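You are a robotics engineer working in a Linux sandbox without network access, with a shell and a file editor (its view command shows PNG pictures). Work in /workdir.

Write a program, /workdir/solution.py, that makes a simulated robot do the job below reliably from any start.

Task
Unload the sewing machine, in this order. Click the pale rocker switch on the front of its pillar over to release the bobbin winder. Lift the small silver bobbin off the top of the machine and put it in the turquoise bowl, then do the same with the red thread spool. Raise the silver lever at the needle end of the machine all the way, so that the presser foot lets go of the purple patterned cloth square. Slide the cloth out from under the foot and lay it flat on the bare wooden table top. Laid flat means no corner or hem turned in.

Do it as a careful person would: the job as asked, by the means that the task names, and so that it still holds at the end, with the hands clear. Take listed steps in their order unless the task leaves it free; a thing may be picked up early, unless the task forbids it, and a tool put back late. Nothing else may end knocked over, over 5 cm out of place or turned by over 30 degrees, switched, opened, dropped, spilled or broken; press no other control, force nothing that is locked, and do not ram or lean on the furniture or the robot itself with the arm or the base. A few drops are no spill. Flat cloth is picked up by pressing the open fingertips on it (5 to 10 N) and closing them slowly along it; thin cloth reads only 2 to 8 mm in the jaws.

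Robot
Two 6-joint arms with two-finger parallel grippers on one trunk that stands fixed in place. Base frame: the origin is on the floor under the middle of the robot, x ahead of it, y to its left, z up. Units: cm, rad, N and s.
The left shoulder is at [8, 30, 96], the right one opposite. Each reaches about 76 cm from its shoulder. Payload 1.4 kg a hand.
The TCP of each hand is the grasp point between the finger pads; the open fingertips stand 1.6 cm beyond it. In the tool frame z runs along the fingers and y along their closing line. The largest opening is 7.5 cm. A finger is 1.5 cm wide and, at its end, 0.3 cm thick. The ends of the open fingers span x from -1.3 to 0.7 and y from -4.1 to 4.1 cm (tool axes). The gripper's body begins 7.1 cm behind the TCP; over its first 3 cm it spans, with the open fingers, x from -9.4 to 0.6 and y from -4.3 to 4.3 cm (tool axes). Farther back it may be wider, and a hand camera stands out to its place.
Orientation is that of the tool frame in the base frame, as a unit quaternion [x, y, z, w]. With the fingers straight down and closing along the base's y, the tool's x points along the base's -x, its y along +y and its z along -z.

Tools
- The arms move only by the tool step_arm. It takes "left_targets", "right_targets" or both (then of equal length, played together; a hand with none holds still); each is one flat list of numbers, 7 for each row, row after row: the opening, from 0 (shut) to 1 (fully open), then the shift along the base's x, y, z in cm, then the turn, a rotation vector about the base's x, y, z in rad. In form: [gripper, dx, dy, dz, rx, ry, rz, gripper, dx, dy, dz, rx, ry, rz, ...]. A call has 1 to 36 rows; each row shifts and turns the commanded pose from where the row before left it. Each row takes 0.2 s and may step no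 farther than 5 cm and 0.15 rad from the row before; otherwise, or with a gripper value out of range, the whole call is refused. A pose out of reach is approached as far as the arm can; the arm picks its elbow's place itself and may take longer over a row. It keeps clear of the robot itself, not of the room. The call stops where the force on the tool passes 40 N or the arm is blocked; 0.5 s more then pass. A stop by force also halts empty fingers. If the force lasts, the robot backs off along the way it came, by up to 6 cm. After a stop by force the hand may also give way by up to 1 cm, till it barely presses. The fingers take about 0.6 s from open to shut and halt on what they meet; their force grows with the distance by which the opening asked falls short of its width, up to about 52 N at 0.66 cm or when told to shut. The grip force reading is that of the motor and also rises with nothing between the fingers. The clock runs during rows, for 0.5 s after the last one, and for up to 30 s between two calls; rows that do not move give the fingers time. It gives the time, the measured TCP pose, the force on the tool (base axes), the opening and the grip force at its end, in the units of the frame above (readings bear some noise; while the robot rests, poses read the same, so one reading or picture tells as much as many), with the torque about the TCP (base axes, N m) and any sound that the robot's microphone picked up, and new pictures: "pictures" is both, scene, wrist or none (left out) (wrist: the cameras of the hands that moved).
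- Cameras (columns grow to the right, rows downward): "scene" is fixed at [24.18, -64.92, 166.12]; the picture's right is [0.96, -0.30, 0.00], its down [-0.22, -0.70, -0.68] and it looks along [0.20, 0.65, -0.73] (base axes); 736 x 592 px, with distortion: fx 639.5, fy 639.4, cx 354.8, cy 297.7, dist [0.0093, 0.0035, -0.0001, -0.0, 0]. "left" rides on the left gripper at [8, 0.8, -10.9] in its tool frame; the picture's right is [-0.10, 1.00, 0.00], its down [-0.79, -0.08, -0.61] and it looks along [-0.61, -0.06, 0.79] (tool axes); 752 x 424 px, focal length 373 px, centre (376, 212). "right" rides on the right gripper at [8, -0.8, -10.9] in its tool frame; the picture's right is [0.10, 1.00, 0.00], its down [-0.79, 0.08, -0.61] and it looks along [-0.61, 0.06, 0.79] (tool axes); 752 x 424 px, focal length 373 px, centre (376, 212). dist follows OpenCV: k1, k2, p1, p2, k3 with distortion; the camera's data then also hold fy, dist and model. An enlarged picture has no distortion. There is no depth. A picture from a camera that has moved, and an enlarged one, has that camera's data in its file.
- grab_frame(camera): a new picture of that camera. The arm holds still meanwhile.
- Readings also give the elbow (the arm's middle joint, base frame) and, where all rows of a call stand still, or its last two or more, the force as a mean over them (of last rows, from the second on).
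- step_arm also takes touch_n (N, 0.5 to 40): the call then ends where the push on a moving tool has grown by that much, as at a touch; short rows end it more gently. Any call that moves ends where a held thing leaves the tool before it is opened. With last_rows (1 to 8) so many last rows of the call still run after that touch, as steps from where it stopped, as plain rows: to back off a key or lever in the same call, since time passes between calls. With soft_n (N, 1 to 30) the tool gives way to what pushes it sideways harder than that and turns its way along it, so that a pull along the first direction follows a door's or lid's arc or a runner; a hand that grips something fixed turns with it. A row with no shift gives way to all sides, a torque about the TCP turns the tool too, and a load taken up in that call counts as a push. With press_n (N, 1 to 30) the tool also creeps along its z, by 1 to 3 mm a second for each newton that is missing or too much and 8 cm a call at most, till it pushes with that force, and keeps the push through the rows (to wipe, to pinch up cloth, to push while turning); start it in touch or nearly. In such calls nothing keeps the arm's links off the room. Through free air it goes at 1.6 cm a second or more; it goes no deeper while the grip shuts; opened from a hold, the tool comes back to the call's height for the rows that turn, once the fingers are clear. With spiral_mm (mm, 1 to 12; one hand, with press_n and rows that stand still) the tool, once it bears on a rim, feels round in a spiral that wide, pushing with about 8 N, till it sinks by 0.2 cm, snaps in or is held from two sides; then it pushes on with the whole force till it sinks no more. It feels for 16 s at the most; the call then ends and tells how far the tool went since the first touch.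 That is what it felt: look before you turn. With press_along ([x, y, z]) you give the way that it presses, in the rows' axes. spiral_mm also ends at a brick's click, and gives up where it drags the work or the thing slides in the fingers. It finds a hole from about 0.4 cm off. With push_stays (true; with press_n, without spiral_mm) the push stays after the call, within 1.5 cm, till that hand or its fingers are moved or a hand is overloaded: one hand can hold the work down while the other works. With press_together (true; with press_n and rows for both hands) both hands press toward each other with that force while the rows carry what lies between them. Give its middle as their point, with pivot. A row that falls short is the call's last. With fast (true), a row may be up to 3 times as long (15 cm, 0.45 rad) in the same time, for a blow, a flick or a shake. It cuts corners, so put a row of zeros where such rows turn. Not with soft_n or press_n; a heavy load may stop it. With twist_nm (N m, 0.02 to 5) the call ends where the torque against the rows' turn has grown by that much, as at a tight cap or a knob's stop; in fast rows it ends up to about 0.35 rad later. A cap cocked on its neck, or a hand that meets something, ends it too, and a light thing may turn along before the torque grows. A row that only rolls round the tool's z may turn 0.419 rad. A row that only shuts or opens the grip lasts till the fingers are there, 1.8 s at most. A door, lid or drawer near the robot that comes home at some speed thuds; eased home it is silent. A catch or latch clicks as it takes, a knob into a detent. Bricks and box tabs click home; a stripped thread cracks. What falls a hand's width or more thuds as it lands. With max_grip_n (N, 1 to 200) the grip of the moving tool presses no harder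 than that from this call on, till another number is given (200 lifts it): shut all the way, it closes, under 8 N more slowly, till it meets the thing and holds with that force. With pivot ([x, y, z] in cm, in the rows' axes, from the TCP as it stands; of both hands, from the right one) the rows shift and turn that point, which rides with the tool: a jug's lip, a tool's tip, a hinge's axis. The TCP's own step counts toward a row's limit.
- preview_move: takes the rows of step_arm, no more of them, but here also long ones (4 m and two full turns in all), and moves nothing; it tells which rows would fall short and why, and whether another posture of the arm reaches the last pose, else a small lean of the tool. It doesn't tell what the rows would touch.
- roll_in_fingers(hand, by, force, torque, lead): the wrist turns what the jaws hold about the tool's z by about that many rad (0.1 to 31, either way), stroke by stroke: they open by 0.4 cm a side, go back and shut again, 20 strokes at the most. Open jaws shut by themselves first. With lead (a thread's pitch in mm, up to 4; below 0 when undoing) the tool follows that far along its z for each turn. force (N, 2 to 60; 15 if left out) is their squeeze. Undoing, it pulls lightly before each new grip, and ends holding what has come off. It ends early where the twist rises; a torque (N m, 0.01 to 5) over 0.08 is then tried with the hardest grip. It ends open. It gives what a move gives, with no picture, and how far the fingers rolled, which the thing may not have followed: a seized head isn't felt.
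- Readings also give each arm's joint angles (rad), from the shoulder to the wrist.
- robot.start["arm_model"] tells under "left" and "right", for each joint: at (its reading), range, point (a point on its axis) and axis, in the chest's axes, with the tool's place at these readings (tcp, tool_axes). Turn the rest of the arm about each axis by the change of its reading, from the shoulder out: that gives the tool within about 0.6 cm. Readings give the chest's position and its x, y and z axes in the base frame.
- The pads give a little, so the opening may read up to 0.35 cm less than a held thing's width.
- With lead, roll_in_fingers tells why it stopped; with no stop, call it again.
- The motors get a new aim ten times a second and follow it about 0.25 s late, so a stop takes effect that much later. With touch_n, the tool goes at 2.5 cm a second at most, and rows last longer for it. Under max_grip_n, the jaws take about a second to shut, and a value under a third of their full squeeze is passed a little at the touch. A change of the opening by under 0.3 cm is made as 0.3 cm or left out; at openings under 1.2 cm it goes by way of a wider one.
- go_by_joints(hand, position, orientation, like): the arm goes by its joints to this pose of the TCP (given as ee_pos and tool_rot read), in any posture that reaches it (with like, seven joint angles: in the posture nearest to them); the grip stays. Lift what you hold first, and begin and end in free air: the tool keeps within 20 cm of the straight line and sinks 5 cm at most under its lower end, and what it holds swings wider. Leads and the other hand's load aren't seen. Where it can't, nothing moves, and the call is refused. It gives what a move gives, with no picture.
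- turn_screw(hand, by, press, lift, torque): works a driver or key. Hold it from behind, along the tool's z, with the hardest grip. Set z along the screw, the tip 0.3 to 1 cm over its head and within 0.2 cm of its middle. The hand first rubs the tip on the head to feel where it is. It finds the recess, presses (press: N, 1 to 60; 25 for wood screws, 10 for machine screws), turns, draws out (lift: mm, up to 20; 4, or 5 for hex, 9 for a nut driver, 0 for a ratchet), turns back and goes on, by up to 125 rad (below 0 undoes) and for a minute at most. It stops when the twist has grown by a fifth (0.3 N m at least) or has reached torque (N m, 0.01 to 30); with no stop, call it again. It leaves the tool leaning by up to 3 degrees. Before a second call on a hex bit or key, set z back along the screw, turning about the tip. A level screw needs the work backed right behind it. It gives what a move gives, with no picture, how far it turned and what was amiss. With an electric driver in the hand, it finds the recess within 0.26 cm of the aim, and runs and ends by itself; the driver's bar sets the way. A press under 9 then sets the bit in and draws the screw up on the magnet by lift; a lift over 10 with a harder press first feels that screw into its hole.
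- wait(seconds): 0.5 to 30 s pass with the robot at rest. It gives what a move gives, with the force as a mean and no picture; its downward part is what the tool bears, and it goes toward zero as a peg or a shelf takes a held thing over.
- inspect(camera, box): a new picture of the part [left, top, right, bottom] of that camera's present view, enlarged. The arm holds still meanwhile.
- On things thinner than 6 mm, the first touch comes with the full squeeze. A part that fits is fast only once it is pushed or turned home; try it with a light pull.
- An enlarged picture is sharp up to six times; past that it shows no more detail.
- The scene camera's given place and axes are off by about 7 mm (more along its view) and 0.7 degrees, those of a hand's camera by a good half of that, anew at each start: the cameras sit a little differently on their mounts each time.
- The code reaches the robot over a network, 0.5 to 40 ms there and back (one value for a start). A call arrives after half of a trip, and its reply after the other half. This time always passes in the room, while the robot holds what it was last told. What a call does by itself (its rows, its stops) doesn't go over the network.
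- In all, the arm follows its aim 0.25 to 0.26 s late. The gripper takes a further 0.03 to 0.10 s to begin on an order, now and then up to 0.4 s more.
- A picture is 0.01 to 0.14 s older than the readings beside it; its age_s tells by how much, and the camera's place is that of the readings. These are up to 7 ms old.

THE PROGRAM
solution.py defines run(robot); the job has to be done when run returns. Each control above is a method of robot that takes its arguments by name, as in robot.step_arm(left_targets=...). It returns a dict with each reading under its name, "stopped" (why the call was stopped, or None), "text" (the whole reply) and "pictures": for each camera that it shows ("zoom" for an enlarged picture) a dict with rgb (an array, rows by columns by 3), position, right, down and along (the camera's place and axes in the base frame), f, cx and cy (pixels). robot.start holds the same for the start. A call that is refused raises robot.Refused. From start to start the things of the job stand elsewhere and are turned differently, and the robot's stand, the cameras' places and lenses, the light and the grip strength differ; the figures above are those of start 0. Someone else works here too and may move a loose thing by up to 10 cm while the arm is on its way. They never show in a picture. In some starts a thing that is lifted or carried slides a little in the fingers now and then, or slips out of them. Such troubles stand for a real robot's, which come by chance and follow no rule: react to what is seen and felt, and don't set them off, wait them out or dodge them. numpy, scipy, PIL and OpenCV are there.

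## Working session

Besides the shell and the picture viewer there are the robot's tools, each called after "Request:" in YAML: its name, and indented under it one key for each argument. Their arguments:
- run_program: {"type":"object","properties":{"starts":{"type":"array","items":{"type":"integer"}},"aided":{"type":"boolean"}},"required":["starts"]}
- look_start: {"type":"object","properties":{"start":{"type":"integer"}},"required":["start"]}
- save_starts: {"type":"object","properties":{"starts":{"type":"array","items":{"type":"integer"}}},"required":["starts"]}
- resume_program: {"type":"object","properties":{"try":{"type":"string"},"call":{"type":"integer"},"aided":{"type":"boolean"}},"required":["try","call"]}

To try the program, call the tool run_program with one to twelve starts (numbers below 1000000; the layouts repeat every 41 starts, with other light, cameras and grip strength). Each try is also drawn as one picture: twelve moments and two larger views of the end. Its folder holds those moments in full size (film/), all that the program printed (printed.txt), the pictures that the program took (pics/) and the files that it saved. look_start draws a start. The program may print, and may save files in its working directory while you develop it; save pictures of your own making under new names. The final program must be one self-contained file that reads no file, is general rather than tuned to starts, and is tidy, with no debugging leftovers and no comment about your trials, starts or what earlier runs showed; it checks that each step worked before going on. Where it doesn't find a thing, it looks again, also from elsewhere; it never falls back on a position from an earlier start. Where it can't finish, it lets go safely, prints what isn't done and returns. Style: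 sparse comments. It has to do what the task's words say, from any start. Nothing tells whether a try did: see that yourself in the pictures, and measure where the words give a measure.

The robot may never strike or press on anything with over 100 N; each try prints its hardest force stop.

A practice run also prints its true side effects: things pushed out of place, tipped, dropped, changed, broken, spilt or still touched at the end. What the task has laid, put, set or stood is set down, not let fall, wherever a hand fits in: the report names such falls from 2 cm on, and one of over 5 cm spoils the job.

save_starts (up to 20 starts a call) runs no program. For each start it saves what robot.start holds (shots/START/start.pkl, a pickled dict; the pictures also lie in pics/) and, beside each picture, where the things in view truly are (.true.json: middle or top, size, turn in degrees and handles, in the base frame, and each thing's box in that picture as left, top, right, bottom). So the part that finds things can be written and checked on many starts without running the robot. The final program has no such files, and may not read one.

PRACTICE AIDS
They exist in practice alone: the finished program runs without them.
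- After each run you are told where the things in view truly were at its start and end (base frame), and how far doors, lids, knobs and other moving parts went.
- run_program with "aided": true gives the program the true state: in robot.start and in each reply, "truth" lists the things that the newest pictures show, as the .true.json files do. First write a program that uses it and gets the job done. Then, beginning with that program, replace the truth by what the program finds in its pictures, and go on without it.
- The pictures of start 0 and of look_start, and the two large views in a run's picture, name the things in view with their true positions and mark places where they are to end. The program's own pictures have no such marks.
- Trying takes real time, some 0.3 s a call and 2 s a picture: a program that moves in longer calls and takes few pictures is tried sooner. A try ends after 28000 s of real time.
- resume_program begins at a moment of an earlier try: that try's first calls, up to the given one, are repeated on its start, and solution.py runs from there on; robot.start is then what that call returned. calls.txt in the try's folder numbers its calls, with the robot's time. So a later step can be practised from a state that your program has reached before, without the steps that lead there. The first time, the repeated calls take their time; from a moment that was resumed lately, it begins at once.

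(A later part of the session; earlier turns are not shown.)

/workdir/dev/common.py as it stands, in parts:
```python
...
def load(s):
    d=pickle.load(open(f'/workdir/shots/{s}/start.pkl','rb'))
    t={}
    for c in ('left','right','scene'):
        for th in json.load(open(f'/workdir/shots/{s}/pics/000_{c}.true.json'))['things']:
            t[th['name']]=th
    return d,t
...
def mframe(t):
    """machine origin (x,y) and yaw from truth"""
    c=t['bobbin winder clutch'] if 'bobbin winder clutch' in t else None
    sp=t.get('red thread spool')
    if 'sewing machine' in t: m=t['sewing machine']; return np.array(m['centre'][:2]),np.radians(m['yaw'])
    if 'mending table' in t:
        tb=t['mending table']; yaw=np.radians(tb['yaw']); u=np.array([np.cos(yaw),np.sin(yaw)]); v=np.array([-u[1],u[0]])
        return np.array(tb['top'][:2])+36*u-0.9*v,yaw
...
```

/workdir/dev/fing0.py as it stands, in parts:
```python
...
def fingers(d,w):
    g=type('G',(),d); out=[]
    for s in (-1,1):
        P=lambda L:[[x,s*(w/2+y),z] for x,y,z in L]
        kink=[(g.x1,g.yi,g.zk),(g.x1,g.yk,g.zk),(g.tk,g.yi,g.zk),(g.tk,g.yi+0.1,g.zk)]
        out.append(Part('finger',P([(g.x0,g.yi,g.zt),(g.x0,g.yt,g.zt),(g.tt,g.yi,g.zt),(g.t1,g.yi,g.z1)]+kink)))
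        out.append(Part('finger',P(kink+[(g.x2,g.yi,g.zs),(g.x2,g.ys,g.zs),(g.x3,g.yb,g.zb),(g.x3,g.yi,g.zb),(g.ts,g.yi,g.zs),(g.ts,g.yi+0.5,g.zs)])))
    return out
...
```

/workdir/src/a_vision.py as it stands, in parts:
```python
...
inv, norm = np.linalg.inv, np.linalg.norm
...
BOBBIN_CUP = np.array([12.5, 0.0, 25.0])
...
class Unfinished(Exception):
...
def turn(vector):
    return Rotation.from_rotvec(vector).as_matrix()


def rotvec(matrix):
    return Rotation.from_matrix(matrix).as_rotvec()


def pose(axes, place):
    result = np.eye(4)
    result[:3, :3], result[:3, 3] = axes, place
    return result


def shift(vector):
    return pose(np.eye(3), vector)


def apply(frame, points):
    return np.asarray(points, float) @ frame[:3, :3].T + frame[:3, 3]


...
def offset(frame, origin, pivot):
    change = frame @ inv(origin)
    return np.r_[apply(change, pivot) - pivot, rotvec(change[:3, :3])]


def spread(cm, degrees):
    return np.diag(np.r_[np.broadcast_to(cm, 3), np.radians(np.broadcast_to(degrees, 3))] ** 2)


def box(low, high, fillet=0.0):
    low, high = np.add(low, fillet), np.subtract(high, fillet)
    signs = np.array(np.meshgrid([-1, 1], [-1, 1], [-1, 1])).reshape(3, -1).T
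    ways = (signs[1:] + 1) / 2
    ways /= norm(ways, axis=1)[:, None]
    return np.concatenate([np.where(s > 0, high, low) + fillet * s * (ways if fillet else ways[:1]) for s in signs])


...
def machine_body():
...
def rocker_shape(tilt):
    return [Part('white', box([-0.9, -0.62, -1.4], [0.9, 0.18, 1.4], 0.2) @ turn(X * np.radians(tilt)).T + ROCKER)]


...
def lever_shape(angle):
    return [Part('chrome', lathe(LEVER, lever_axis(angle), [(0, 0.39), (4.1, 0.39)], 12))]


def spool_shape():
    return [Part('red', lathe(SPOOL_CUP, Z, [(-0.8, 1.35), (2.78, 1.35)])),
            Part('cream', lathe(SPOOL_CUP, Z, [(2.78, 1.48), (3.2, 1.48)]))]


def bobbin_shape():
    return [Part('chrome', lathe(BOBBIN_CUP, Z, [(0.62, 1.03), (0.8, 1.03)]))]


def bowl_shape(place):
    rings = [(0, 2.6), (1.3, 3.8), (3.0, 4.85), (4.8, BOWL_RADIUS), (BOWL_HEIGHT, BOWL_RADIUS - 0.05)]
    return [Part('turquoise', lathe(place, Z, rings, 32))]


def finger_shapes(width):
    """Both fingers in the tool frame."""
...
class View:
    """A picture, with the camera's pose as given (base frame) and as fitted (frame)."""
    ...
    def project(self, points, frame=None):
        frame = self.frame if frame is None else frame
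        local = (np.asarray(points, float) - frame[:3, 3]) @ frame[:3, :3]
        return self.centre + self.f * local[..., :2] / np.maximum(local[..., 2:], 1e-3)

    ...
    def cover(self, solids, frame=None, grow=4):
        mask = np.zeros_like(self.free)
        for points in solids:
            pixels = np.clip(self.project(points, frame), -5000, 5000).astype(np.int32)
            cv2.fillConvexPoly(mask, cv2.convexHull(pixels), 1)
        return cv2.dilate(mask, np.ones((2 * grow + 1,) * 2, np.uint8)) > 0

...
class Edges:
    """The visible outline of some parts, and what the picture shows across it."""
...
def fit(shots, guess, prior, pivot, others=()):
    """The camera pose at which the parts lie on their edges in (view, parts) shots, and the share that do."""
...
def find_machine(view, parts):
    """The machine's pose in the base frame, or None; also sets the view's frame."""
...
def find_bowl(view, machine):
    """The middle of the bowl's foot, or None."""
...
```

View /workdir/start0/pics/000_scene.png

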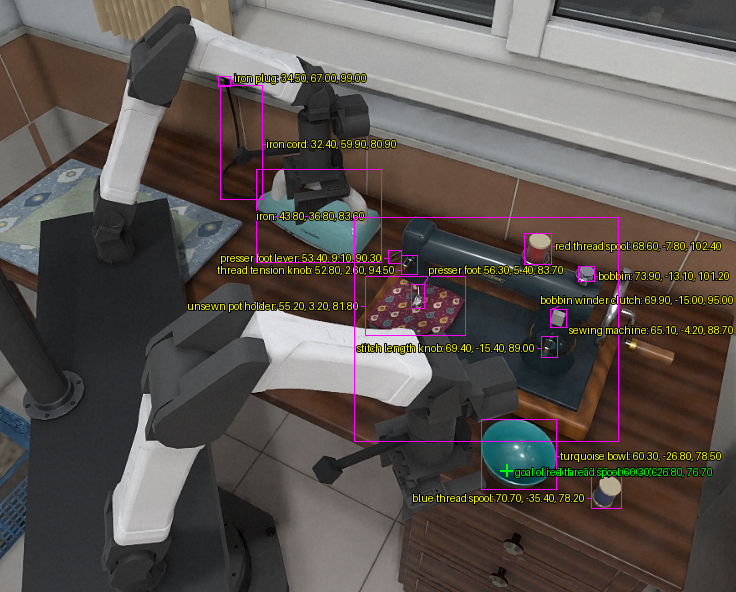

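```bash
cd /workdir; cat dev/t1.py dev/t2.py dev/t3.py; ls runs/007_start4 runs/007_start4/pics | head -60; cat runs/007_start4/calls.txt | head -10; python3 -c "
import pickle,json
d=pickle.load(open('shots/0/start.pkl','rb'))
print({k:(v if k not in('pictures','text') else '...') for k,v in d.items()})
print(json.load(open('shots/0/pics/000_scene.true.json')))
"
```

```text
from common import *; from model0 import *
def MT(s):
    d,t=load(s); o,yaw=mframe(t); return pose(rotm([0,0,yaw]),np.r_[o,0])
def draw(view,T,parts,flip=False,z=1):
    im=cv2.resize(gam(view.rgb,0.8),None,fx=z,fy=z); E=Edges(view,T,parts,3)
    for p in E.px: cv2.circle(im,tuple(((p+0.5)*z-0.5).round().astype(int)),0 if z==1 else 1,(0,255,0),-1)
    return im[::-1,::-1] if flip else im
if __name__=='__main__':
    parts=build(D); rng=np.random.default_rng(0); ims=[]
    for s in (4,8):
        log=pickle.load(open(f'/workdir/runs/007_start{s}/log.pkl','rb'))
        for r in log[1:4]:
            v=View(r['pic']); T0=inv(MT(s))@v.given; cov=np.diag([.7]*3+[.012]*3)**2
            T=coarse(v,T0,parts,cov,T0[:3,3],rng); T,C,q,E=refine(v,T,T0,parts,cov,T0[:3,3],(20,14,10,8))
            print(q,offset(T,T0,T0[:3,3]).round(3)); ims.append(draw(v,T,parts))
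    save('a.png',grid(ims,3))
from common import *; from fing0 import *; from joint import joint; from t1 import draw
import v0
rng=np.random.default_rng(0); items=[]
cov=np.diag([.3]*3+[.005]*3)**2
def add(pic,st,h,group):
    v=View(pic); T0=inv(toolT(st,h))@v.given
    if pic['f']<400: v.free[340:]=0
    items.append(dict(view=v,T=T0,T0=T0,cov=cov,pivot=T0[:3,3],arg=round(st[h+'_grip_width'],1),group=group,h=h))
log=pickle.load(open('/workdir/runs/006_start30/log.pkl','rb'))
for r in log[8:]: add(r['pic'],r['st'],r['cam'],'a'+r['cam'])
for s in (4,8):
    log=pickle.load(open(f'/workdir/runs/007_start{s}/log.pkl','rb'))
    for i in (6,9,10,11,12,17,20,24,25): r=log[i]; add(r['pic'],r['st'],r['cam'],'b%d'%s+r['cam'])
for s in range(0,41):
    d,t=load(s); add(d['pictures']['right'],d,'right','s%d'%s)
seen={}
for it in items:
    if it['group'] not in seen:
        T=coarse(it['view'],it['T0'],fingers(F,it['arg']),cov,it['pivot'],rng); seen[it['group']]=T
    it['T']=seen[it['group']]
free=[k for k in F if k not in('x1','x2','x3','yi')]+['yi','x1','x2','x3']
for reach in (12,8,6,5,4,3,3): sd=joint(items,F,fingers,free,0.1,reach)
print({k:(round(F[k],2),round(sd[k],2)) for k in free})
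O=np.array([offset(it['T'],it['T0'],it['pivot']) for it in {it['group']:it for it in items}.values()]); print(O.mean(0).round(3),O.std(0).round(3))
for h in('left','right'): print(h,[it['T0'] for it in items if it['h']==h][0].round(4))
save('a.png',grid([draw(it['view'],it['T'],fingers(F,it['arg'])) for it in [items[i] for i in (0,1,3,5,31,32)]],2))
pickle.dump(F,open('F.pkl','wb'))
from common import *; from fing0 import *; from joint import joint; from t1 import draw,MT; from model0 import *
F=pickle.load(open('F.pkl','rb'))
rng=np.random.default_rng(0); items=[]
def mask(v,Tm,w):
    for p in [f.points for f in fingers(F,w)]+[box([-9,-max(4.6,w/2+2.6),-8],[0.9,max(4.6,w/2+2.6),-5.9])]:
        cv2.fillConvexPoly(v.free,cv2.convexHull(np.clip(v.project(Tm,p),-3000,3000).astype(np.int32)),0)
    v.free=cv2.erode(v.free,np.ones((9,9),np.uint8))
parts=build(D)
for run,s,sel in (('007_start4',4,None),('007_start8',8,None),('006_start30',30,range(8))):
    log=pickle.load(open(f'/workdir/runs/{run}/log.pkl','rb')); mounts={}
    for h in ('left','right'):
        its=[]; cov=np.diag([.3]*3+[.005]*3)**2
        for r in log:
            if r['cam']==h and r['pic']['f']<400:
                v=View(r['pic']); v.free[320:]=0; T0=inv(toolT(r['st'],h))@v.given
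                its.append(dict(view=v,T=T0,T0=T0,cov=cov,pivot=T0[:3,3],arg=round(r['st'][h+'_grip_width'],1),group=0))
        T=coarse(its[-1]['view'],its[-1]['T0'],fingers(F,its[-1]['arg']),cov,its[-1]['pivot'],rng)
        for it in its: it['T']=T
        import io,contextlib
        with contextlib.redirect_stdout(io.StringIO()):
            for reach in (10,6,4,3): joint(its,F,fingers,[],0.1,reach)
        mounts[h]=its[0]['T']; print(run,h,offset(its[0]['T'],its[0]['T0'],its[0]['pivot']).round(2))
    for i,r in enumerate(log):
        if sel is not None and i not in sel: continue
        v=View(r['pic']); h=r['cam']
        if h=='scene':
            T0=inv(MT(s))@v.given; cov=np.diag([.7]*3+[.012]*3)**2; pv=T0[:3,3]; grp=f'{s}scene'; Tt=None
        else:
            Tt=inv(MT(s))@toolT(r['st'],h); T0=Tt@mounts[h]; mask(v,mounts[h],r['st'][h+'_grip_width']); cov=np.diag([.7]*3+[.04]*3)**2; pv=Tt[:3,3]; grp=f'{s}_{i if v.f<400 else i-1}'
        prev=[it for it in items if it['group']==grp]
        if prev: T=prev[0]['T']; q=-1
        else:
            T=coarse(v,T0,parts,cov,pv,rng); T,C,q,E=refine(v,T,T0,parts,cov,pv,(14,10,8,6))
        items.append(dict(view=v,T=T,T0=T0,cov=cov,pivot=pv,arg=16,group=grp,name=f'{s}_{i}{h[0]}'))
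free=[k for k in D if k not in('bx','by','l0','cz0','kz0')]
for reach in (12,10,8,8,6,6,5,4,4,3,3): sd=joint(items,D,build,free,0.1,reach)
print({k:(round(float(D[k]),2),round(float(sd[k]),2)) for k in free})
parts=build(D)
for it in items:
    T,C,q,E=refine(it['view'],it['T'],it['T0'],parts,it['cov'],it['pivot'],(3,)); o=offset(it['T'],it['T0'],it['pivot'])
    print(it['name'],o[:3].round(2),np.degrees(o[3:]).round(1),'q %.2f'%q,len(E.P),np.sqrt(np.diag(C))[:3].round(2))
pickle.dump((D,items),open('fit.pkl','wb'))
by={it['name']:it for it in items}
save('a.png',grid([draw(by[n]['view'],by[n]['T'],parts,True) for n in ('4_7r','4_9r','4_10r','8_12r','8_17r','8_20l')],2))
runs/007_start4:
calls.txt
film
film.png
log.pkl
pics
printed.txt
solution.py

runs/007_start4/pics:
000_left.json
000_left.png
000_right.json
000_right.png
000_scene.json
000_scene.png
006_scene.json
006_scene.png
007_zoom.json
007_zoom.png
008_zoom.json
008_zoom.png
009_zoom.json
009_zoom.png
011_right.json
011_right.png
014_right.json
014_right.png
016_right.json
016_right.png
018_right.json
018_right.png
021_right.json
021_right.png
023_right.json
023_right.png
025_right.json
025_right.png
028_right.json
028_right.png
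030_right.json
030_right.png
032_right.json
032_right.png
035_right.json
035_right.png
037_right.json
037_right.png
039_right.json
039_right.png
042_right.json
042_right.png
046_left.json
046_left.png
048_left.json
048_left.png
050_left.json
050_left.png
053_left.json
053_left.png
1 1.9 s step_arm
2 3.5 s step_arm
3 5.8 s step_arm
4 8.7 s step_arm
5 8.7 s grab_frame
6 8.7 s inspect
7 8.8 s inspect
8 8.8 s inspect
9 12.7 s step_arm
10 12.7 s grab_frame
{'stopped': None, 'text': '...', 'time': 0.0, 'left_ee_pos': [39.79, 29.94, 88.53], 'left_tool_rot': [0.005, 1.0, 0.003, 0.002], 'left_contact_force': [-0.3, -0.5, -0.2], 'left_moment': [0.01, 0.01, -0.02], 'left_grip_width': 7.5, 'left_finger_force': 0.0, 'left_joint angles': [0.005, 0.466, 0.0, 1.627, 1.045, 1.576, -0.005], 'left_elbow': [19.9, 29.91, 119.61], 'right_ee_pos': [39.61, -30.08, 88.45], 'right_tool_rot': [0.0, 1.0, 0.003, -0.002], 'right_contact_force': [-1.5, 0.0, -1.0], 'right_moment': [0.01, -0.02, 0.02], 'right_grip_width': 7.5, 'right_finger_force': 0.0, 'right_joint angles': [-0.003, 0.468, 0.0, 1.63, 1.049, 1.566, -0.005], 'right_elbow': [19.9, -30.1, 119.61], 'chest position': [0.02, -0.0, 96.0], 'chest axes': [[1.0, 0.0, 0.0], [0.0, 1.0, 0.0], [0.0, 0.0, 1.0]], 'pictures': '...', 'arm_model': {'left': {'at': [0.00489, 0.466, 0.0, 1.62647, 1.0451, 1.57656, -0.00506], 'range': [[-2.58309, 3.01942], [-1.53589, 2.05949], [0.0, 0.0], [0.03491, 3.05433], [-1.53589, 1.53589], [0.03491, 3.10669], [-2.05949, 2.05949]], 'point': [[6.0, 30.0, -4.09], [8.0, 29.99, 0.0], [8.0, 29.99, 0.0], [19.86, 29.93, 23.58], [44.09, 29.81, 16.58], [48.07, 29.79, 9.19], [44.14, 29.83, 5.65]], 'axis': [[0.0, 0.0, -1.0], [0.0049, 1.0, 0.0], [0.0, 0.0, 0.0], [0.0049, 1.0, 0.0], [0.0049, 1.0, 0.0], [1.0, -0.0049, 0.0039], [-0.004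, -0.0058, 1.0]], 'slides': [False, False, False, False, False, False, False], 'tcp': [39.79, 29.95, -7.47], 'tool_axes': [[-0.9999, 0.0099, -0.0039], [0.0099, 0.9999, 0.0059], [0.004, 0.0058, -1.0]]}, 'right': {'at': [-0.00436, 0.46722, 0.0, 1.62944, 1.04877, 1.56486, -0.00454], 'range': [[-2.58309, 3.01942], [-1.53589, 2.05949], [0.0, 0.0], [0.03491, 3.05433], [-1.53589, 1.53589], [0.03491, 3.10669], [-2.05949, 2.05949]], 'point': [[6.0, -30.0, -4.09], [8.0, -30.01, 0.0], [8.0, -30.01, 0.0], [19.89, -30.06, 23.57], [44.09, -30.16, 16.46], [48.01, -30.18, 9.05], [44.05, -30.14, 5.53]], 'axis': [[0.0, 0.0, 1.0], [0.0043, 1.0, 0.0], [0.0, 0.0, 0.0], [0.0043, 1.0, 0.0], [0.0043, 1.0, 0.0], [-1.0, 0.0043, 0.0039], [-0.0038, 0.0059, -1.0]], 'slides': [False, False, False, False, False, False, False], 'tcp': [39.6, -30.07, -7.55], 'tool_axes': [[-1.0, -0.0003, 0.0038], [-0.0003, 1.0, 0.0059], [-0.0038, 0.0059, -1.0]]}}}
{'time_s': 0.0, 'things': [{'name': 'bobbin winder clutch', 'centre': [69.9, -15.0, 95.0], 'handles': [[69.5, -15.4, 95.7]], 'moves': 'turns', 'axis': [0.71, -0.71, 0.0], 'pivot': [70.1, -14.8, 95.0], 'now': 16.0, 'shut_open': [0.0, 16.0], 'box': [550, 309, 566, 327]}, {'name': 'bobbin', 'centre': [73.9, -13.1, 101.2], 'size': [2.1, 2.0, 1.2], 'yaw': -135.0, 'tilt': 0, 'foot_top_z': [100.6, 101.8], 'box': [578, 266, 594, 281]}, {'name': 'turquoise bowl', 'centre': [60.3, -26.8, 78.5], 'size': [11.0, 11.0, 5.1], 'yaw': -53.0, 'tilt': 0, 'foot_top_z': [76.0, 81.1], 'box': [481, 419, 556, 489]}, {'name': 'red thread spool', 'centre': [68.6, -7.8, 102.4], 'size': [3.0, 3.0, 4.4], 'yaw': -135.0, 'tilt': 0, 'foot_top_z': [100.2, 104.6], 'box': [524, 233, 551, 264]}, {'name': 'presser foot lever', 'centre': [53.4, 9.1, 90.3], 'handles': [[53.1, 9.4, 89.8]], 'moves':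 'turns', 'axis': [-0.71, -0.71, 0.0], 'pivot': [54.4, 8.1, 92.0], 'now': 50.0, 'shut_open': [0.0, 50.0], 'box': [388, 250, 401, 263]}, {'name': 'unsewn pot holder', 'centre': [55.2, 3.2, 81.8], 'corners': [[64.3, 2.8, 81.8], [55.5, 12.0, 81.8], [45.9, 3.6, 81.9], [54.7, -5.6, 81.8]], 'top_z': 82.2, 'own_corners': [[45.9, 3.6, 81.9], [54.7, -5.6, 81.8], [64.3, 2.8, 81.8], [55.5, 12.0, 81.8]], 'lies_open': 1.0, 'box': [365, 276, 465, 335]}, {'name': 'mending table', 'top': [40.3, 21.9, 76.0], 'size': [144.0, 50.0], 'yaw': -45.0}, {'name': 'iron heat dial', 'centre': [44.9, 35.7, 83.9], 'handles': [[44.9, 35.7, 84.0]], 'moves': 'turns', 'axis': [0.0, 0.0, -1.0], 'pivot': [44.9, 35.7, 83.4], 'now': 0.0, 'shut_open': [0.0, 270.0]}, {'name': 'iron', 'centre': [43.8, 36.8, 83.6], 'size': [28.0, 11.5, 15.1], 'yaw': -45.0, 'tilt': 0, 'foot_top_z': [76.0, 91.1], 'handles': [[44.5, 36.1, 88.9]], 'box': [256, 169, 381, 262]}, {'name': 'presser foot', 'centre': [56.3, 5.4, 83.7], 'moves': 'slides', 'axis': [0.0, 0.0, -1.0], 'now': 1.2, 'shut_open': [0.0, 1.2], 'box': [411, 284, 424, 308]}, {'name': 'thread tension knob', 'centre': [52.8, 2.6, 94.5], 'handles': [[52.3, 2.1, 94.5]], 'moves': 'turns', 'axis': [0.71, 0.71, 0.0], 'pivot': [53.7, 3.5, 94.5], 'now': 0.0, 'shut_open': [0.0, 240.0], 'box': [401, 255, 417, 274]}, {'name': 'iron cord', 'centre': [32.4, 59.9, 80.9], 'corners': [[35.2, 47.4, 79.4], [34.2, 67.1, 83.2], [30.6, 63.6, 76.4], [34.1, 46.5, 81.0]], 'top_z': 96.0, 'box': [220, 85, 262, 199]}, {'name': 'blue thread spool', 'centre': [70.7, -35.4, 78.2], 'size': [3.0, 3.0, 4.4], 'yaw': -135.0, 'tilt': 0, 'foot_top_z': [76.0, 80.4], 'box': [591, 476, 621, 508]}, {'name': 'stitch length knob', 'centre': [69.4, -15.4, 89.0], 'handles': [[68.9, -15.9, 89.0]], 'moves': 'turns',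 'axis': [0.71, 0.71, 0.0], 'pivot': [70.4, -14.5, 89.0], 'now': 0.0, 'shut_open': [0.0, 180.0], 'box': [541, 336, 557, 357]}, {'name': 'sewing machine', 'centre': [65.1, -4.2, 88.7], 'size': [42.0, 21.0, 25.4], 'yaw': -45.0, 'tilt': 0, 'foot_top_z': [76.0, 101.4], 'box': [354, 217, 618, 441]}, {'name': 'iron plug', 'centre': [34.5, 67.0, 99.0], 'size': [3.6, 4.0, 4.3], 'yaw': -45.0, 'tilt': 90, 'foot_top_z': [97.0, 101.0], 'box': [218, 76, 230, 86]}]}
```

```bash
cd /workdir; cat > src/b_hand.py <<'EOF'


# ------------------------------------------------------------------ moving

FULL_WIDTH = 7.5


def facing(swing, pitch, roll=0):
    """Tool axes: fingers swung from the frame's y toward -x, pitched down and rolled, in degrees."""
    level = np.array([-Z, -X, Y]).T
    return turn(Z * np.radians(swing)) @ turn(-X * np.radians(pitch)) @ level @ turn(Z * np.radians(roll))


def placed(axes, point, on_tool=(0, 0, 0)):
    return pose(axes, point - axes @ on_tool)


class Arm:
    """The joint model, to tell what a hand can reach."""

    def __init__(self, start, side):
        model, joints = start['arm_model'][side], [0, 1, 3, 4, 5, 6]
        chest = pose(np.array(start['chest axes']).T, start['chest position'])
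        self.rest = np.array(model['at'])[joints]
        self.low, self.high = np.array(model['range'])[joints].T
        self.points = apply(chest, np.array(model['point'])[joints])
        self.axes = np.array(model['axis'])[joints] @ chest[:3, :3].T
        self.tool = chest @ pose(turn(rotvec(np.array(model['tool_axes']).T)), model['tcp'])

    def forward(self, angles):
        link, points, axes = np.eye(4), [], []
        for point, axis, spin in zip(self.points, self.axes, turn(self.axes * (angles - self.rest)[:, None])):
            points.append(apply(link, point))
            axes.append(link[:3, :3] @ axis)
            link = link @ pose(spin, point - spin @ point)
        return link @ self.tool, np.array(points), np.array(axes)

    def slack(self, target):
        """How far the joints stay from their ends at this pose in rad; below zero if out of reach."""
        angles = self.rest
        for _ in range(40):
            tool, points, axes = self.forward(angles)
            error = np.r_[target[:3, 3] - tool[:3, 3], 20 * rotvec(target[:3, :3] @ tool[:3, :3].T)]
            if norm(error) < 0.03:
                bend = points[2] - points[1], points[3] - points[2]
                elbow = np.arccos(bend[0] @ bend[1] / norm(bend[0]) / norm(bend[1]))
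                return min(np.min(angles - self.low), np.min(self.high - angles), 0.4 * elbow)
            gain = np.c_[np.cross(axes, tool[:3, 3] - points), 20 * axes].T
            step = np.linalg.solve(gain.T @ gain + np.eye(6), gain.T @ error)
            angles = np.clip(angles + step * min(1, 0.4 / np.abs(step).max()), self.low, self.high)
        return -norm(error) / 20


class Hand:
    """One hand, moved in the machine's frame, with what its camera has shown of its true pose."""

    def __init__(self, robot, side):
        self.robot, self.side, self.arm = robot, side, Arm(robot.start, side)
        self.note(robot.start)
        self.mount = inv(self.reading) @ View(robot.start['pictures'][side]).given
        self.machine = np.eye(4)
        self.drift, self.skew = np.zeros(3), np.eye(3)
        self.opening, self.doubt = FULL_WIDTH, spread(1.5, 3)

    def note(self, reply):
        self.reply = reply
        axes = Rotation.from_quat(reply[self.side + '_tool_rot']).as_matrix()
        self.reading = pose(axes, reply[self.side + '_ee_pos'])
        self.width = reply[self.side + '_grip_width']

    @property
    def tool(self):
        read = inv(self.machine) @ self.reading
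        return pose(read[:3, :3] @ self.skew, read[:3, 3] + self.drift)

    def as_read(self, target):
        return self.machine @ pose(target[:3, :3] @ self.skew.T, target[:3, 3] - self.drift)

    def slack(self, *targets):
        return min(self.arm.slack(self.as_read(target)) for target in targets)

    def choose(self, options, poses, enough=0.15):
        """The first option whose poses are well within reach, else the best one."""
        rated = []
        for option in options:
            rated.append((self.slack(*poses(*option)), option))
            if rated[-1][0] > enough:
                break
        return max(rated, key=lambda item: item[0])[1]

    def error(self, target):
        tool = self.tool
        return target[:3, 3] - tool[:3, 3], np.degrees(norm(rotvec(target[:3, :3] @ tool[:3, :3].T)))

    def play(self, steps, **options):
        rows = [float(value) for step in steps for value in (self.opening / FULL_WIDTH, *step)]
        self.note(self.robot.step_arm(**{self.side + '_targets': rows}, **options))
        dev_step(self, steps, options)  #DEV
        return self.reply['stopped']

    def travel(self, *targets, pace=3.0, **options):
        """Go through the poses on straight lines; gives the reason if the arm was stopped."""
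        steps, last = [], self.reading
        for target in map(self.as_read, targets):
            step = np.r_[target[:3, 3] - last[:3, 3], rotvec(target[:3, :3] @ last[:3, :3].T)]
            count = int(max(norm(step[:3]) / pace, norm(step[3:]) / 0.1)) + 1
            steps += [step / count] * count
            last = target
        steps += [np.zeros(6)] * 2
        for first in range(0, len(steps), 36):
            if self.play(steps[first:first + 36], **options):
                break
        return self.reply['stopped']

    def move(self, *targets, pace=3.0, within=0.5):
        """Travel, then make up for what the soft joints have left over."""
        stopped = self.travel(*targets, pace=pace)
        for _ in range(6):
            gap, angle = self.error(targets[-1])
            if stopped or (norm(gap) < within and angle < 2 + 3 * within):
                break
            stopped = self.travel(targets[-1], pace=pace)
        return stopped

    def grip(self, opening, **options):
        self.opening = opening
        self.play([np.zeros(6)] * 3, **options)
        return self.width

    def picture(self, held=()):
        view = View(self.robot.grab_frame(camera=self.side)['pictures'][self.side])
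        side = max(4.6, self.width / 2 + 2.6)
        own = [part.points for part in finger_shapes(self.width)] + [box([-9, -side, -8], [0.9, side, -5.9])]
        view.free[view.cover(own + list(held), self.mount)] = 0
        view.frame = self.tool @ self.mount
        return view

    def look(self, parts, held=(), others=()):
        """A picture with its camera placed on the parts' outline; the hand's pose is set right by it."""
        view, tool = self.picture(held), self.tool
        frame, support = fit([(view, parts)], view.frame, self.doubt, tool[:3, 3], others)
        view.fitted = support > 0.3 and len(Edges(view, frame, parts, others)) > 40
        if view.fitted:
            view.frame, self.doubt = frame, spread(0.5, 1.8)
            seen, read = frame @ inv(self.mount), inv(self.machine) @ self.reading
            self.drift, self.skew = seen[:3, 3] - read[:3, 3], read[:3, :3].T @ seen[:3, :3]
        dev_look(self, view, parts, support, tool)  #DEV
        return view

    def guide(self, target, parts, within=0.15, tries=5):
        """Move to a pose by sight; tells whether the hand was seen to be there."""
        for _ in range(tries):
            self.move(target, pace=1.5, within=0.7 * within)
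            if self.look(parts).fitted and norm(self.error(target)[0]) < within:
                return True
        return False

    def calibrate(self):
        """Find how the camera sits on the hand from the outline of the fingers."""
        shots = []
        for opening in (FULL_WIDTH, 2.5):
            self.grip(opening)
            view = View(self.robot.grab_frame(camera=self.side)['pictures'][self.side])
            view.free[320:] = 0
            shots.append((view, finger_shapes(self.width)))
        mount, support = fit(shots, self.mount, spread(0.3, 0.3), self.mount[:3, 3])
        dev_mount(self, shots, mount, support)  #DEV
        if support > 0.6:
            self.mount = mount
        return support > 0.6
EOF
cat > src/z_dev.py <<'EOF'


import time, os
DEV = dict(n=0, log=open('dev.txt', 'w'), views=[], robot=None)
np.set_printoptions(precision=2, suppress=True, linewidth=200)


def dlog(*a):
    print(*a, file=DEV['log'], flush=True)


def dev_step(hand, steps, options):
    r = hand.reply
    total = np.sum(steps, 0)
    sound = [l for l in r['text'].splitlines() if 'sound' in l.lower() or 'hear' in l.lower()]
    t = hand.tool
    dlog('t%.1f' % r['time'], hand.side[0], len(steps), 'd', total[:3], '%.0f' % np.degrees(norm(total[3:])), options or '', '->', t[:3, 3],
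         'pitch %.0f' % np.degrees(-np.arcsin(t[2, 2])), 'w', hand.width, 'g', r[hand.side + '_finger_force'], 'F', hand.machine[:3, :3].T @ r[hand.side + '_contact_force'], r['stopped'] or '', *sound)
    if r['stopped'] or sound:
        dlog('   TEXT', r['text'][:300].replace('\n', ' | '))


def dev_save(view, name, parts=(), frame=None, marks=()):
    DEV['n'] += 1
    im = np.ascontiguousarray((255 * (view.raw / 255.) ** 0.75).astype(np.uint8))
    if len(parts):
        for p in Edges(view, view.frame if frame is None else frame, parts, (), 4).pixels:
            cv2.circle(im, tuple(p.round().astype(int)), 0, (0, 255, 0), -1)
    for p in marks:
        cv2.circle(im, tuple(np.clip(view.project(p), -999, 9999).round().astype(int)), 3, (255, 255, 0), 1)
    if view.size[0] == 752:
        im = np.ascontiguousarray(im[::-1, ::-1])
    cv2.putText(im, '%d %s' % (DEV['n'], name), (4, 16), 0, 0.55, (255, 255, 0), 2)
    cv2.imwrite('v%03d.jpg' % DEV['n'], im[..., ::-1], [1, 92])
    with open('v%03d.pkl' % DEV['n'], 'wb') as f:
        pickle.dump(dict(png=cv2.imencode('.png', view.raw)[1], f=view.f, centre=view.centre, given=view.given, frame=view.frame, free=np.packbits(view.free), name=name), f)
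    return DEV['n']


def dev_look(hand, view, parts, support, before):
    n = dev_save(view, 'q%.2f' % support, parts)
    dlog('  look v%d q %.2f' % (n, support), 'moved', hand.tool[:3, 3] - before[:3, 3], 'drift', hand.drift, 'skew', np.degrees(rotvec(hand.skew)), 'at', hand.tool[:3, 3])


def dev_mount(hand, shots, mount, support):
    for view, parts in shots:
        n = dev_save(view, 'mount %.2f' % support, parts, mount)
    o = offset(mount, hand.mount, hand.mount[:3, 3])
    dlog('  mount v%d q %.2f' % (n, support), o[:3], np.degrees(o[3:]))


def dev_truth(job, *names):
    r = job.robot.grab_frame(camera='scene')
    dev_save(View(r['pictures']['scene']), 'scene')
    t = r.get('truth')
    if not t:
        return
    t = {x['name']: x for x in (t if isinstance(t, list) else t['things'])}
    if 'sewing machine' in t:
        m = t['sewing machine']
        DEV['M'] = pose(turn(Z * np.radians(m['yaw'])), np.r_[m['centre'][:2], 76])
    M = DEV.get('M', job.right.machine)
    for name in names:
        for k, x in t.items():
            if name == k:
                dlog('  TRUTH', k, apply(inv(M), x['centre']), {a: x[a] for a in ('now', 'tilt', 'lies_open', 'top_z') if a in x}, apply(inv(M), x['own_corners']).round(1).tolist() if 'own_corners' in x else '')


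def dev_state(job, name):
    hands = {h.side: {k: v for k, v in h.__dict__.items() if k not in ('robot', 'reply', 'arm')} for h in (job.left, job.right)}
    arms = {h.side: h.arm.__dict__ for h in (job.left, job.right)}
    rest = {k: v for k, v in job.__dict__.items() if k not in ('robot', 'left', 'right') and not isinstance(v, View)}
    pickle.dump(dict(hands=hands, arms=arms, rest=rest, M=DEV.get('M')), open('state_%s.pkl' % name, 'wb'))
    dlog('=== STATE', name, 'time', job.right.reply['time'], job.left.reply['time'])


def dev_resume(robot, blob):
    import base64
    s = pickle.loads(base64.b64decode(blob))
    job = Job.__new__(Job)
    job.__dict__.update(s['rest'])
    job.robot = robot
    for side in ('left', 'right'):
        h = Hand.__new__(Hand)
        h.__dict__.update(s['hands'][side])
        h.robot, h.arm, h.reply = robot, Arm.__new__(Arm), dict(time=0)
        h.arm.__dict__.update(s['arms'][side])
        setattr(job, side, h)
    if s['M'] is not None:
        DEV['M'] = s['M']
    return job
EOF
cat > build.py <<'EOF'
"""build.py final | dev [extra.py [state.pkl]]"""
import sys, glob, base64
mode = sys.argv[1]
text = ''.join(open(f).read() for f in sorted(glob.glob('/workdir/src/[a-y]_*.py')))
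if mode == 'final':
    text = ''.join(l for l in text.splitlines(True) if not l.rstrip().endswith('#DEV'))
else:
    text += open('/workdir/src/z_dev.py').read()
    if len(sys.argv) > 3:
        text += '\nBLOB = %r\n' % base64.b64encode(open(sys.argv[3], 'rb').read())
    if len(sys.argv) > 2:
        text += '\n' + open(sys.argv[2]).read()
open('/workdir/solution.py', 'w').write(text)
compile(text, 'solution.py', 'exec')
print(len(text.splitlines()), 'lines')
EOF
cat > dev/reach.py <<'EOF'
import sys; sys.path.insert(0,'/workdir/dev')
from common import *
exec(open('/workdir/src/a_vision.py').read()+open('/workdir/src/b_hand.py').read())
import types
def hands(s):
    d,t=load(s); o,yaw=mframe(t); r=types.SimpleNamespace(start=d)
    H={k:Hand(r,k) for k in('left','right')}
    for h in H.values(): h.machine=pose(turn(Z*yaw),np.r_[o,76])
    return H
LAY=[0,1,4,6,8,27,40,23,30]
if __name__=='__main__':
    import time
    print(facing(0,90).round(2), facing(-90,90).round(2))
    for s in LAY:
        h=hands(s)['right']; t0=time.time()
        print('layout',s,'bobbin; rows pitch -5..15, cols swing -40..10')
        for p in (-5,0,5,10,15):
            print(p,' '.join('%5.2f'%h.slack(placed(facing(a,p),BOBBIN_CUP+Z*0.25,(0.7,0,0.3))) for a in (-40,-30,-20,-10,0,10)))
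    print(time.time()-t0)
EOF
python3 dev/reach.py
```

```text
[[ 0. -1.  0.]
 [-1.  0.  0.]
 [-0.  0. -1.]] [[-1. -0.  0.]
 [-0.  1.  0.]
 [-0.  0. -1.]]
layout 0 bobbin; rows pitch -5..15, cols swing -40..10
-5  0.43  0.44  0.43  0.39  0.33  0.24
0  0.40  0.41  0.40  0.37  0.31  0.20
5  0.37  0.38  0.37  0.33  0.26  0.13
10  0.32  0.33  0.32  0.28  0.20 -0.02
15  0.26  0.27  0.25  0.20  0.06 -0.10
layout 1 bobbin; rows pitch -5..15, cols swing -40..10
-5  0.22  0.21  0.16 -0.02 -0.12 -0.23
0  0.18  0.17  0.09 -0.06 -0.15 -0.26
5  0.08  0.06 -0.03 -0.10 -0.19 -0.29
10 -0.05 -0.05 -0.09 -0.16 -0.23 -0.33
15 -0.13 -0.13 -0.16 -0.21 -0.28 -0.38
layout 4 bobbin; rows pitch -5..15, cols swing -40..10
-5  0.60  0.61  0.60  0.58  0.54  0.49
0  0.58  0.59  0.58  0.56  0.52  0.47
5  0.55  0.56  0.56  0.53  0.49  0.44
10  0.52  0.53  0.52  0.50  0.46  0.40
15  0.48  0.49  0.48  0.46  0.41  0.34
layout 6 bobbin; rows pitch -5..15, cols swing -40..10
-5  0.35  0.37  0.37  0.35  0.29  0.19
0  0.32  0.34  0.34  0.32  0.26  0.15
5  0.28  0.30  0.30  0.27  0.21 -0.00
10  0.22  0.25  0.25  0.21  0.11 -0.07
15  0.10  0.16  0.15  0.09 -0.04 -0.13
layout 8 bobbin; rows pitch -5..15, cols swing -40..10
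-5  0.54  0.56  0.56  0.54  0.51  0.46
0  0.51  0.53  0.54  0.52  0.49  0.44
5  0.49  0.51  0.51  0.49  0.46  0.41
10  0.45  0.47  0.47  0.46  0.42  0.37
15  0.40  0.43  0.43  0.41  0.38  0.31
layout 27 bobbin; rows pitch -5..15, cols swing -40..10
-5  0.48  0.47  0.45  0.41  0.34  0.23
0  0.45  0.45  0.43  0.38  0.31  0.20
5  0.42  0.42  0.39  0.35  0.27  0.12
10  0.38  0.38  0.35  0.30  0.21 -0.03
15  0.32  0.32  0.29  0.23  0.08 -0.10
layout 40 bobbin; rows pitch -5..15, cols swing -40..10
-5  0.11  0.13  0.07 -0.06 -0.13 -0.23
0 -0.01 -0.00 -0.03 -0.09 -0.16 -0.26
5 -0.06 -0.05 -0.08 -0.13 -0.21 -0.29
10 -0.14 -0.12 -0.15 -0.19 -0.25 -0.33
15 -0.18 -0.18 -0.19 -0.24 -0.30 -0.38
layout 23 bobbin; rows pitch -5..15, cols swing -40..10
-5  0.56  0.55  0.54  0.53  0.53  0.53
0  0.62  0.66  0.69  0.70  0.70  0.71
5  0.59  0.63  0.67  0.68  0.69  0.68
10  0.56  0.60  0.64  0.65  0.66  0.65
15  0.52  0.57  0.60  0.62  0.62  0.61
layout 30 bobbin; rows pitch -5..15, cols swing -40..10
-5  0.45  0.45  0.45  0.45  0.46  0.45
0  0.64  0.64  0.64  0.64  0.66  0.68
5  0.77  0.78  0.78  0.77  0.75  0.70
10  0.74  0.75  0.75  0.74  0.72  0.68
15  0.70  0.72  0.72  0.71  0.68  0.64
0.03253173828125
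```

```bash
cd /workdir; cat > src/c_job.py <<'EOF'


# ----------------------------------------------------------------- the job

TIP = np.array([0.0, 0.0, 1.5])


class Job:
    def __init__(self, robot):
        self.robot = robot
        self.left, self.right = Hand(robot, 'left'), Hand(robot, 'right')
        self.tilt, self.lever, self.on_top = ROCKER_TILT, LEVER_DOWN, {'spool': spool_shape(), 'bobbin': bobbin_shape()}
        self.bowl = None

    @property
    def parts(self):
        return machine_body() + rocker_shape(self.tilt) + lever_shape(self.lever) + sum(self.on_top.values(), [])

    def scene(self):
        return View(self.robot.grab_frame(camera='scene')['pictures']['scene'])

    def get_ready(self):
        for hand, rest in ((self.left, pose(facing(-80, 70), [27, 34, 106])),
                           (self.right, pose(facing(-130, 70), [26, -50, 104]))):
            hand.move(shift(Z * 11) @ hand.tool, rest, within=1.5)
        view = self.scene()
        machine = find_machine(view, self.parts)
        if machine is None:
            raise Unfinished('the sewing machine was not found')
        self.scene_frame = view.frame
        self.bowl = find_bowl(view, self.parts)
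        dlog('machine', machine[:3, 3], 'q', view.support, 'bowl', self.bowl)  #DEV
        dev_save(view, 'scene', self.parts + (bowl_shape(self.bowl) if self.bowl is not None else []))  #DEV
        self.left.machine = self.right.machine = machine
        hand = self.right
        hand.calibrate()
        hand.opening = 0
        swing, pitch = hand.choose([(-15, 35), (-25, 35), (-15, 50), (0, 60)], self.overview)
        hand.move(*self.overview(swing, pitch), within=1.5)
        if not hand.look(self.parts).fitted:
            raise Unfinished('the hand camera does not see the machine')

    @staticmethod
    def overview(swing, pitch):
        return [pose(facing(swing, pitch), [5, -17, 23])]

    def click_rocker(self):
        hand, face = self.right, ROCKER + [0, -0.75, 0.9]

        def poses(swing, pitch):
            return [placed(facing(swing, pitch), face - Y * gap, TIP) for gap in (4, 1.2, -1.5)]
        far, near, through = poses(*hand.choose([(-15, 20), (-25, 15), (-30, 5)], poses))
        hand.move(far)
        hand.look(self.parts)
        hand.guide(near, self.parts, 0.2)
        hand.travel(through, pace=0.3, touch_n=12)
        hand.look(self.parts)
        hand.move(near)
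        hand.look(self.parts)
        hand.move(far)
        self.tilt = -ROCKER_TILT
        hand.look(self.parts)

    def take_bobbin(self):
        hand, grasp = self.right, BOBBIN_CUP + Z * 0.25

        def poses(swing, pitch):
            axes = facing(swing, pitch)
            return [placed(axes, grasp + Z * up, (0.7, 0, 0.3 + back)) for up, back in ((1, 7), (1, 3), (0.8, 0), (0, 0), (2.5, 0), (3, 8))]
        far, near, above, around, lifted, out = poses(*hand.choose([(-20, 5), (-28, 0), (-28, -5)], poses, 0.12))
        hand.opening = 3.6
        hand.move(far)
        hand.look(self.parts)
        hand.guide(near, self.parts, 0.3)
        hand.guide(above, self.parts, 0.2)
        hand.guide(around, self.parts, 0.12)
        hand.grip(0, max_grip_n=15)
        hand.look(self.parts)
        hand.travel(lifted, pace=0.8)
        hand.picture()
        hand.travel(out)
        del self.on_top['bobbin']
        hand.look(self.parts)


def run(robot):
    job = Job(robot)
EOF
cat > dev/x1.py <<'EOF'
def run(robot):
    job = Job(robot)
    job.get_ready()
    dev_truth(job, 'bobbin winder clutch', 'turquoise bowl')
    dev_state(job, 'ready')
    job.click_rocker()
    dev_truth(job, 'bobbin winder clutch')
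    dev_state(job, 'rocker')
    job.take_bobbin()
    dev_truth(job, 'bobbin winder clutch', 'bobbin')
    dev_state(job, 'bobbin')
EOF
python3 build.py dev dev/x1.py
cat > dev/sheet.py <<'EOF'
import sys,glob,cv2,numpy as np
run=sys.argv[1]; ids=[]
for a in sys.argv[2].split(','):
    ids+=list(range(int(a.split('-')[0]),int(a.split('-')[1])+1)) if '-' in a else [int(a)]
cols=int(sys.argv[3]) if len(sys.argv)>3 else 3
sc=float(sys.argv[4]) if len(sys.argv)>4 else 0.66
d=sorted(glob.glob(f'/workdir/runs/{run}*'))[0]
ims=[cv2.imread(f'{d}/v{i:03d}.jpg') for i in ids]
ims=[cv2.resize(i,None,fx=sc,fy=sc,interpolation=cv2.INTER_AREA) for i in ims if i is not None]
w=max(i.shape[1] for i in ims); rows=[]
for k in range(0,len(ims),cols):
    h=max(i.shape[0] for i in ims[k:k+cols]); r=np.zeros((h,w*cols,3),np.uint8)
    for j,i in enumerate(ims[k:k+cols]): r[:i.shape[0],j*w:j*w+i.shape[1]]=i
    rows.append(r)
cv2.imwrite('/workdir/view/a.png',np.concatenate(rows))
EOF
```

```text
784 lines
```

Request:
run_program:
  starts: [0]
  aided: true

```text
start 0: the program crashed; ended at 14 s after 10 calls; force stops 0; side effects: none; picture: runs/008_start0/film.png
truly, at the start (base frame, cm): bobbin winder clutch middle [69.9, -15.0, 95.0], turned to 16.0 degrees (shut 0.0, open 16.0); bobbin middle [73.9, -13.1, 101.2], turned -135.0 degrees; turquoise bowl middle [60.3, -26.8, 78.5], turned -53.0 degrees; red thread spool middle [68.6, -7.8, 102.4], turned -135.0 degrees; presser foot lever middle [53.4, 9.1, 90.3], turned to 50.0 degrees (shut 0.0, open 50.0); unsewn pot holder middle [55.2, 3.2, 81.8], its own corners [[45.9, 3.6, 81.9], [54.7, -5.6, 81.8], [64.3, 2.8, 81.8], [55.5, 12.0, 81.8]], 100% lying open; mending table top [40.3, 21.9, 76.0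], turned -45.0 degrees; iron heat dial middle [44.9, 35.7, 83.9], turned to 0.0 degrees (shut 0.0, open 270.0); iron middle [43.8, 36.8, 83.6], turned -45.0 degrees; presser foot middle [56.3, 5.4, 83.7], slid to 1.2 (shut 0.0, open 1.2); thread tension knob middle [52.8, 2.6, 94.5], turned to 0.0 degrees (shut 0.0, open 240.0); iron cord middle [32.4, 59.9, 80.9]; blue thread spool middle [70.7, -35.4, 78.2], turned -135.0 degrees; stitch length knob middle [69.4, -15.4, 89.0], turned to 0.0 degrees (shut 0.0, open 180.0); sewing machine middle [65.1, -4.2, 88.7], turned -45.0 degrees; iron plug middle [34.5, 67.0, 99.0], turned -45.0 degrees
truly, at the end (base frame, cm): bobbin winder clutch middle [69.9, -15.0, 95.0], turned to 16.0 degrees (shut 0.0, open 16.0); bobbin middle [73.9, -13.1, 101.2], turned -135.0 degrees; turquoise bowl middle [60.3, -26.8, 78.5], turned -53.0 degrees; red thread spool middle [68.6, -7.8, 102.4], turned -135.0 degrees; presser foot lever middle [53.4, 9.1, 90.3], turned to 50.0 degrees (shut 0.0, open 50.0); unsewn pot holder middle [55.2, 3.2, 81.8], its own corners [[45.9, 3.6, 81.9], [54.7, -5.6, 81.8], [64.3, 2.8, 81.8], [55.5, 12.0, 81.8]], 100% lying open; mending table top [40.3, 21.9, 76.0], turned -45.0 degrees; stitch length knob middle [69.4, -15.4, 89.0], turned to 0.0 degrees (shut 0.0, open 180.0); sewing machine flywheel middle [77.4, -16.6, 96.5], turned to -0.0 degrees (shut 0.0, open 360.0); thread tension knob middle [52.8, 2.6, 94.5], turned to 0.0 degrees (shut 0.0, open 240.0); sewing machine middle [65.1, -4.2, 88.7], turned -45.0 degrees; sewing machine crank middle [82.0, -21.2, 91.2], turned to -0.0 degrees (shut 0.0, open 360.0); iron heat dial middle [44.9, 35.7, 83.9], turned to 0.0 degrees (shut 0.0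, open 270.0); presser foot middle [56.3, 5.4, 83.7], slid to 1.2 (shut 0.0, open 1.2); blue thread spool middle [70.7, -35.4, 78.2], turned -135.0 degrees; iron middle [43.8, 36.8, 83.6], turned -45.0 degrees
truly, parts that move: bobbin winder clutch turns from 0 (shut) to 16 (open) degrees: 16 at the start, 16 to 16 on the way, 16 at the end; presser foot lever turns from 0 (shut) to 50 (open) degrees: 50 at the start, 50 to 50 on the way, 50 at the end; iron heat dial turns from 0 (shut) to 270 (open) degrees: 0 at the start, 0 to 0 on the way, 0 at the end; presser foot slides from 0 (shut) to 12 (open) mm: 12 at the start, 12 to 12 on the way, 12 at the end; thread tension knob turns from 0 (shut) to 240 (open) degrees: 0 at the start, 0 to 0 on the way, 0 at the end; stitch length knob turns from 0 (shut) to 180 (open) degrees: 0 at the start, 0 to 0 on the way, 0 at the end; sewing machine flywheel turns from 0 (shut) to 360 (open) degrees: -0 at the start, -0 to -0 on the way, -0 at the end; sewing machine crank turns from 0 (shut) to 360 (open) degrees: -0 at the start, -0 to -0 on the way, -0 at the end
Traceback (most recent call last):
  File "solution.py", line 778, in run
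    dev_state(job, 'ready')
    ~~~~~~~~~^^^^^^^^^^^^^^
  File "solution.py", line 754, in dev_state
    pickle.dump(dict(hands=hands, arms=arms, rest=rest, M=DEV.get('M')), open('state_%s.pkl' % name, 'wb'))
    ~~~~~~~~~~~^^^^^^^^^^^^^^^^^^^^^^^^^^^^^^^^^^^^^^^^^^^^^^^^^^^^^^^^^^^^^^^^^^^^^^^^^^^^^^^^^^^^^^^^^^^^
_pickle.PicklingError: Can't pickle <class '<run_path>.Part'>: import of module '<run_path>' failed
```

```bash
cd /workdir; python3 - <<'EOF'
import re
p='src/c_job.py'; s=open(p).read()
s=s.replace("{'spool': spool_shape(), 'bobbin': bobbin_shape()}","{'spool', 'bobbin'}")
s=s.replace("return machine_body() + rocker_shape(self.tilt) + lever_shape(self.lever) + sum(self.on_top.values(), [])",
"loose = spool_shape() * ('spool' in self.on_top) + bobbin_shape() * ('bobbin' in self.on_top)\n        return BODY + rocker_shape(self.tilt) + lever_shape(self.lever) + loose")
s=s.replace("TIP = np.array","BODY = machine_body()\nTIP = np.array")
s=s.replace("del self.on_top['bobbin']","self.on_top.discard('bobbin')")
open(p,'w').write(s)
EOF
python3 build.py dev dev/x1.py; cat runs/008_start0/dev.txt
```

```text
786 lines
t2.8 l 11 d [-12.79   4.06  17.47] 22  -> [ 27.07  33.86 106.  ] pitch 70 w 7.5 g 0.1 F [1.3 0.2 2.9] 
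t6.2 r 15 d [-13.61 -19.92  15.55] 45  -> [ 25.91 -49.78 103.95] pitch 71 w 7.5 g 0.0 F [ 1.3 -0.1  0.2] 
machine [66.55 -3.62 76.  ] q 0.8136986301369863 bowl [ 12.75 -19.22  -0.  ]
t8.4 r 3 d [0. 0. 0.] 0  -> [  4.87 -61.32  27.96] pitch 71 w 7.5 g 0.0 F [1.2  0.09 0.1 ] 
t9.9 r 3 d [0. 0. 0.] 0  -> [  4.93 -61.3   28.01] pitch 71 w 2.54 g 0.0 F [ 1.71 -0.54  1.9 ] 
  mount v3 q 0.58 [-0.33  0.41 -0.28] [-0.19 -0.07 -0.02]
t13.9 r 17 d [31.86 30.77 -5.01] 77  -> [  5.06 -17.42  23.29] pitch 34 w 0.0 g 36.3 F [2.46 1.1  2.  ] 
  look v4 q 0.73 moved [-0.35  1.08  1.33] drift [-0.35  1.08  1.33] skew [ 1.33 -1.8  -1.85] at [  4.71 -16.34  24.62]
  TRUTH bobbin winder clutch [11.03 -4.24 19.  ] {'now': 16.0} 
  TRUTH turquoise bowl [ 12.59 -19.37   2.5 ] {'tilt': 0} 
```

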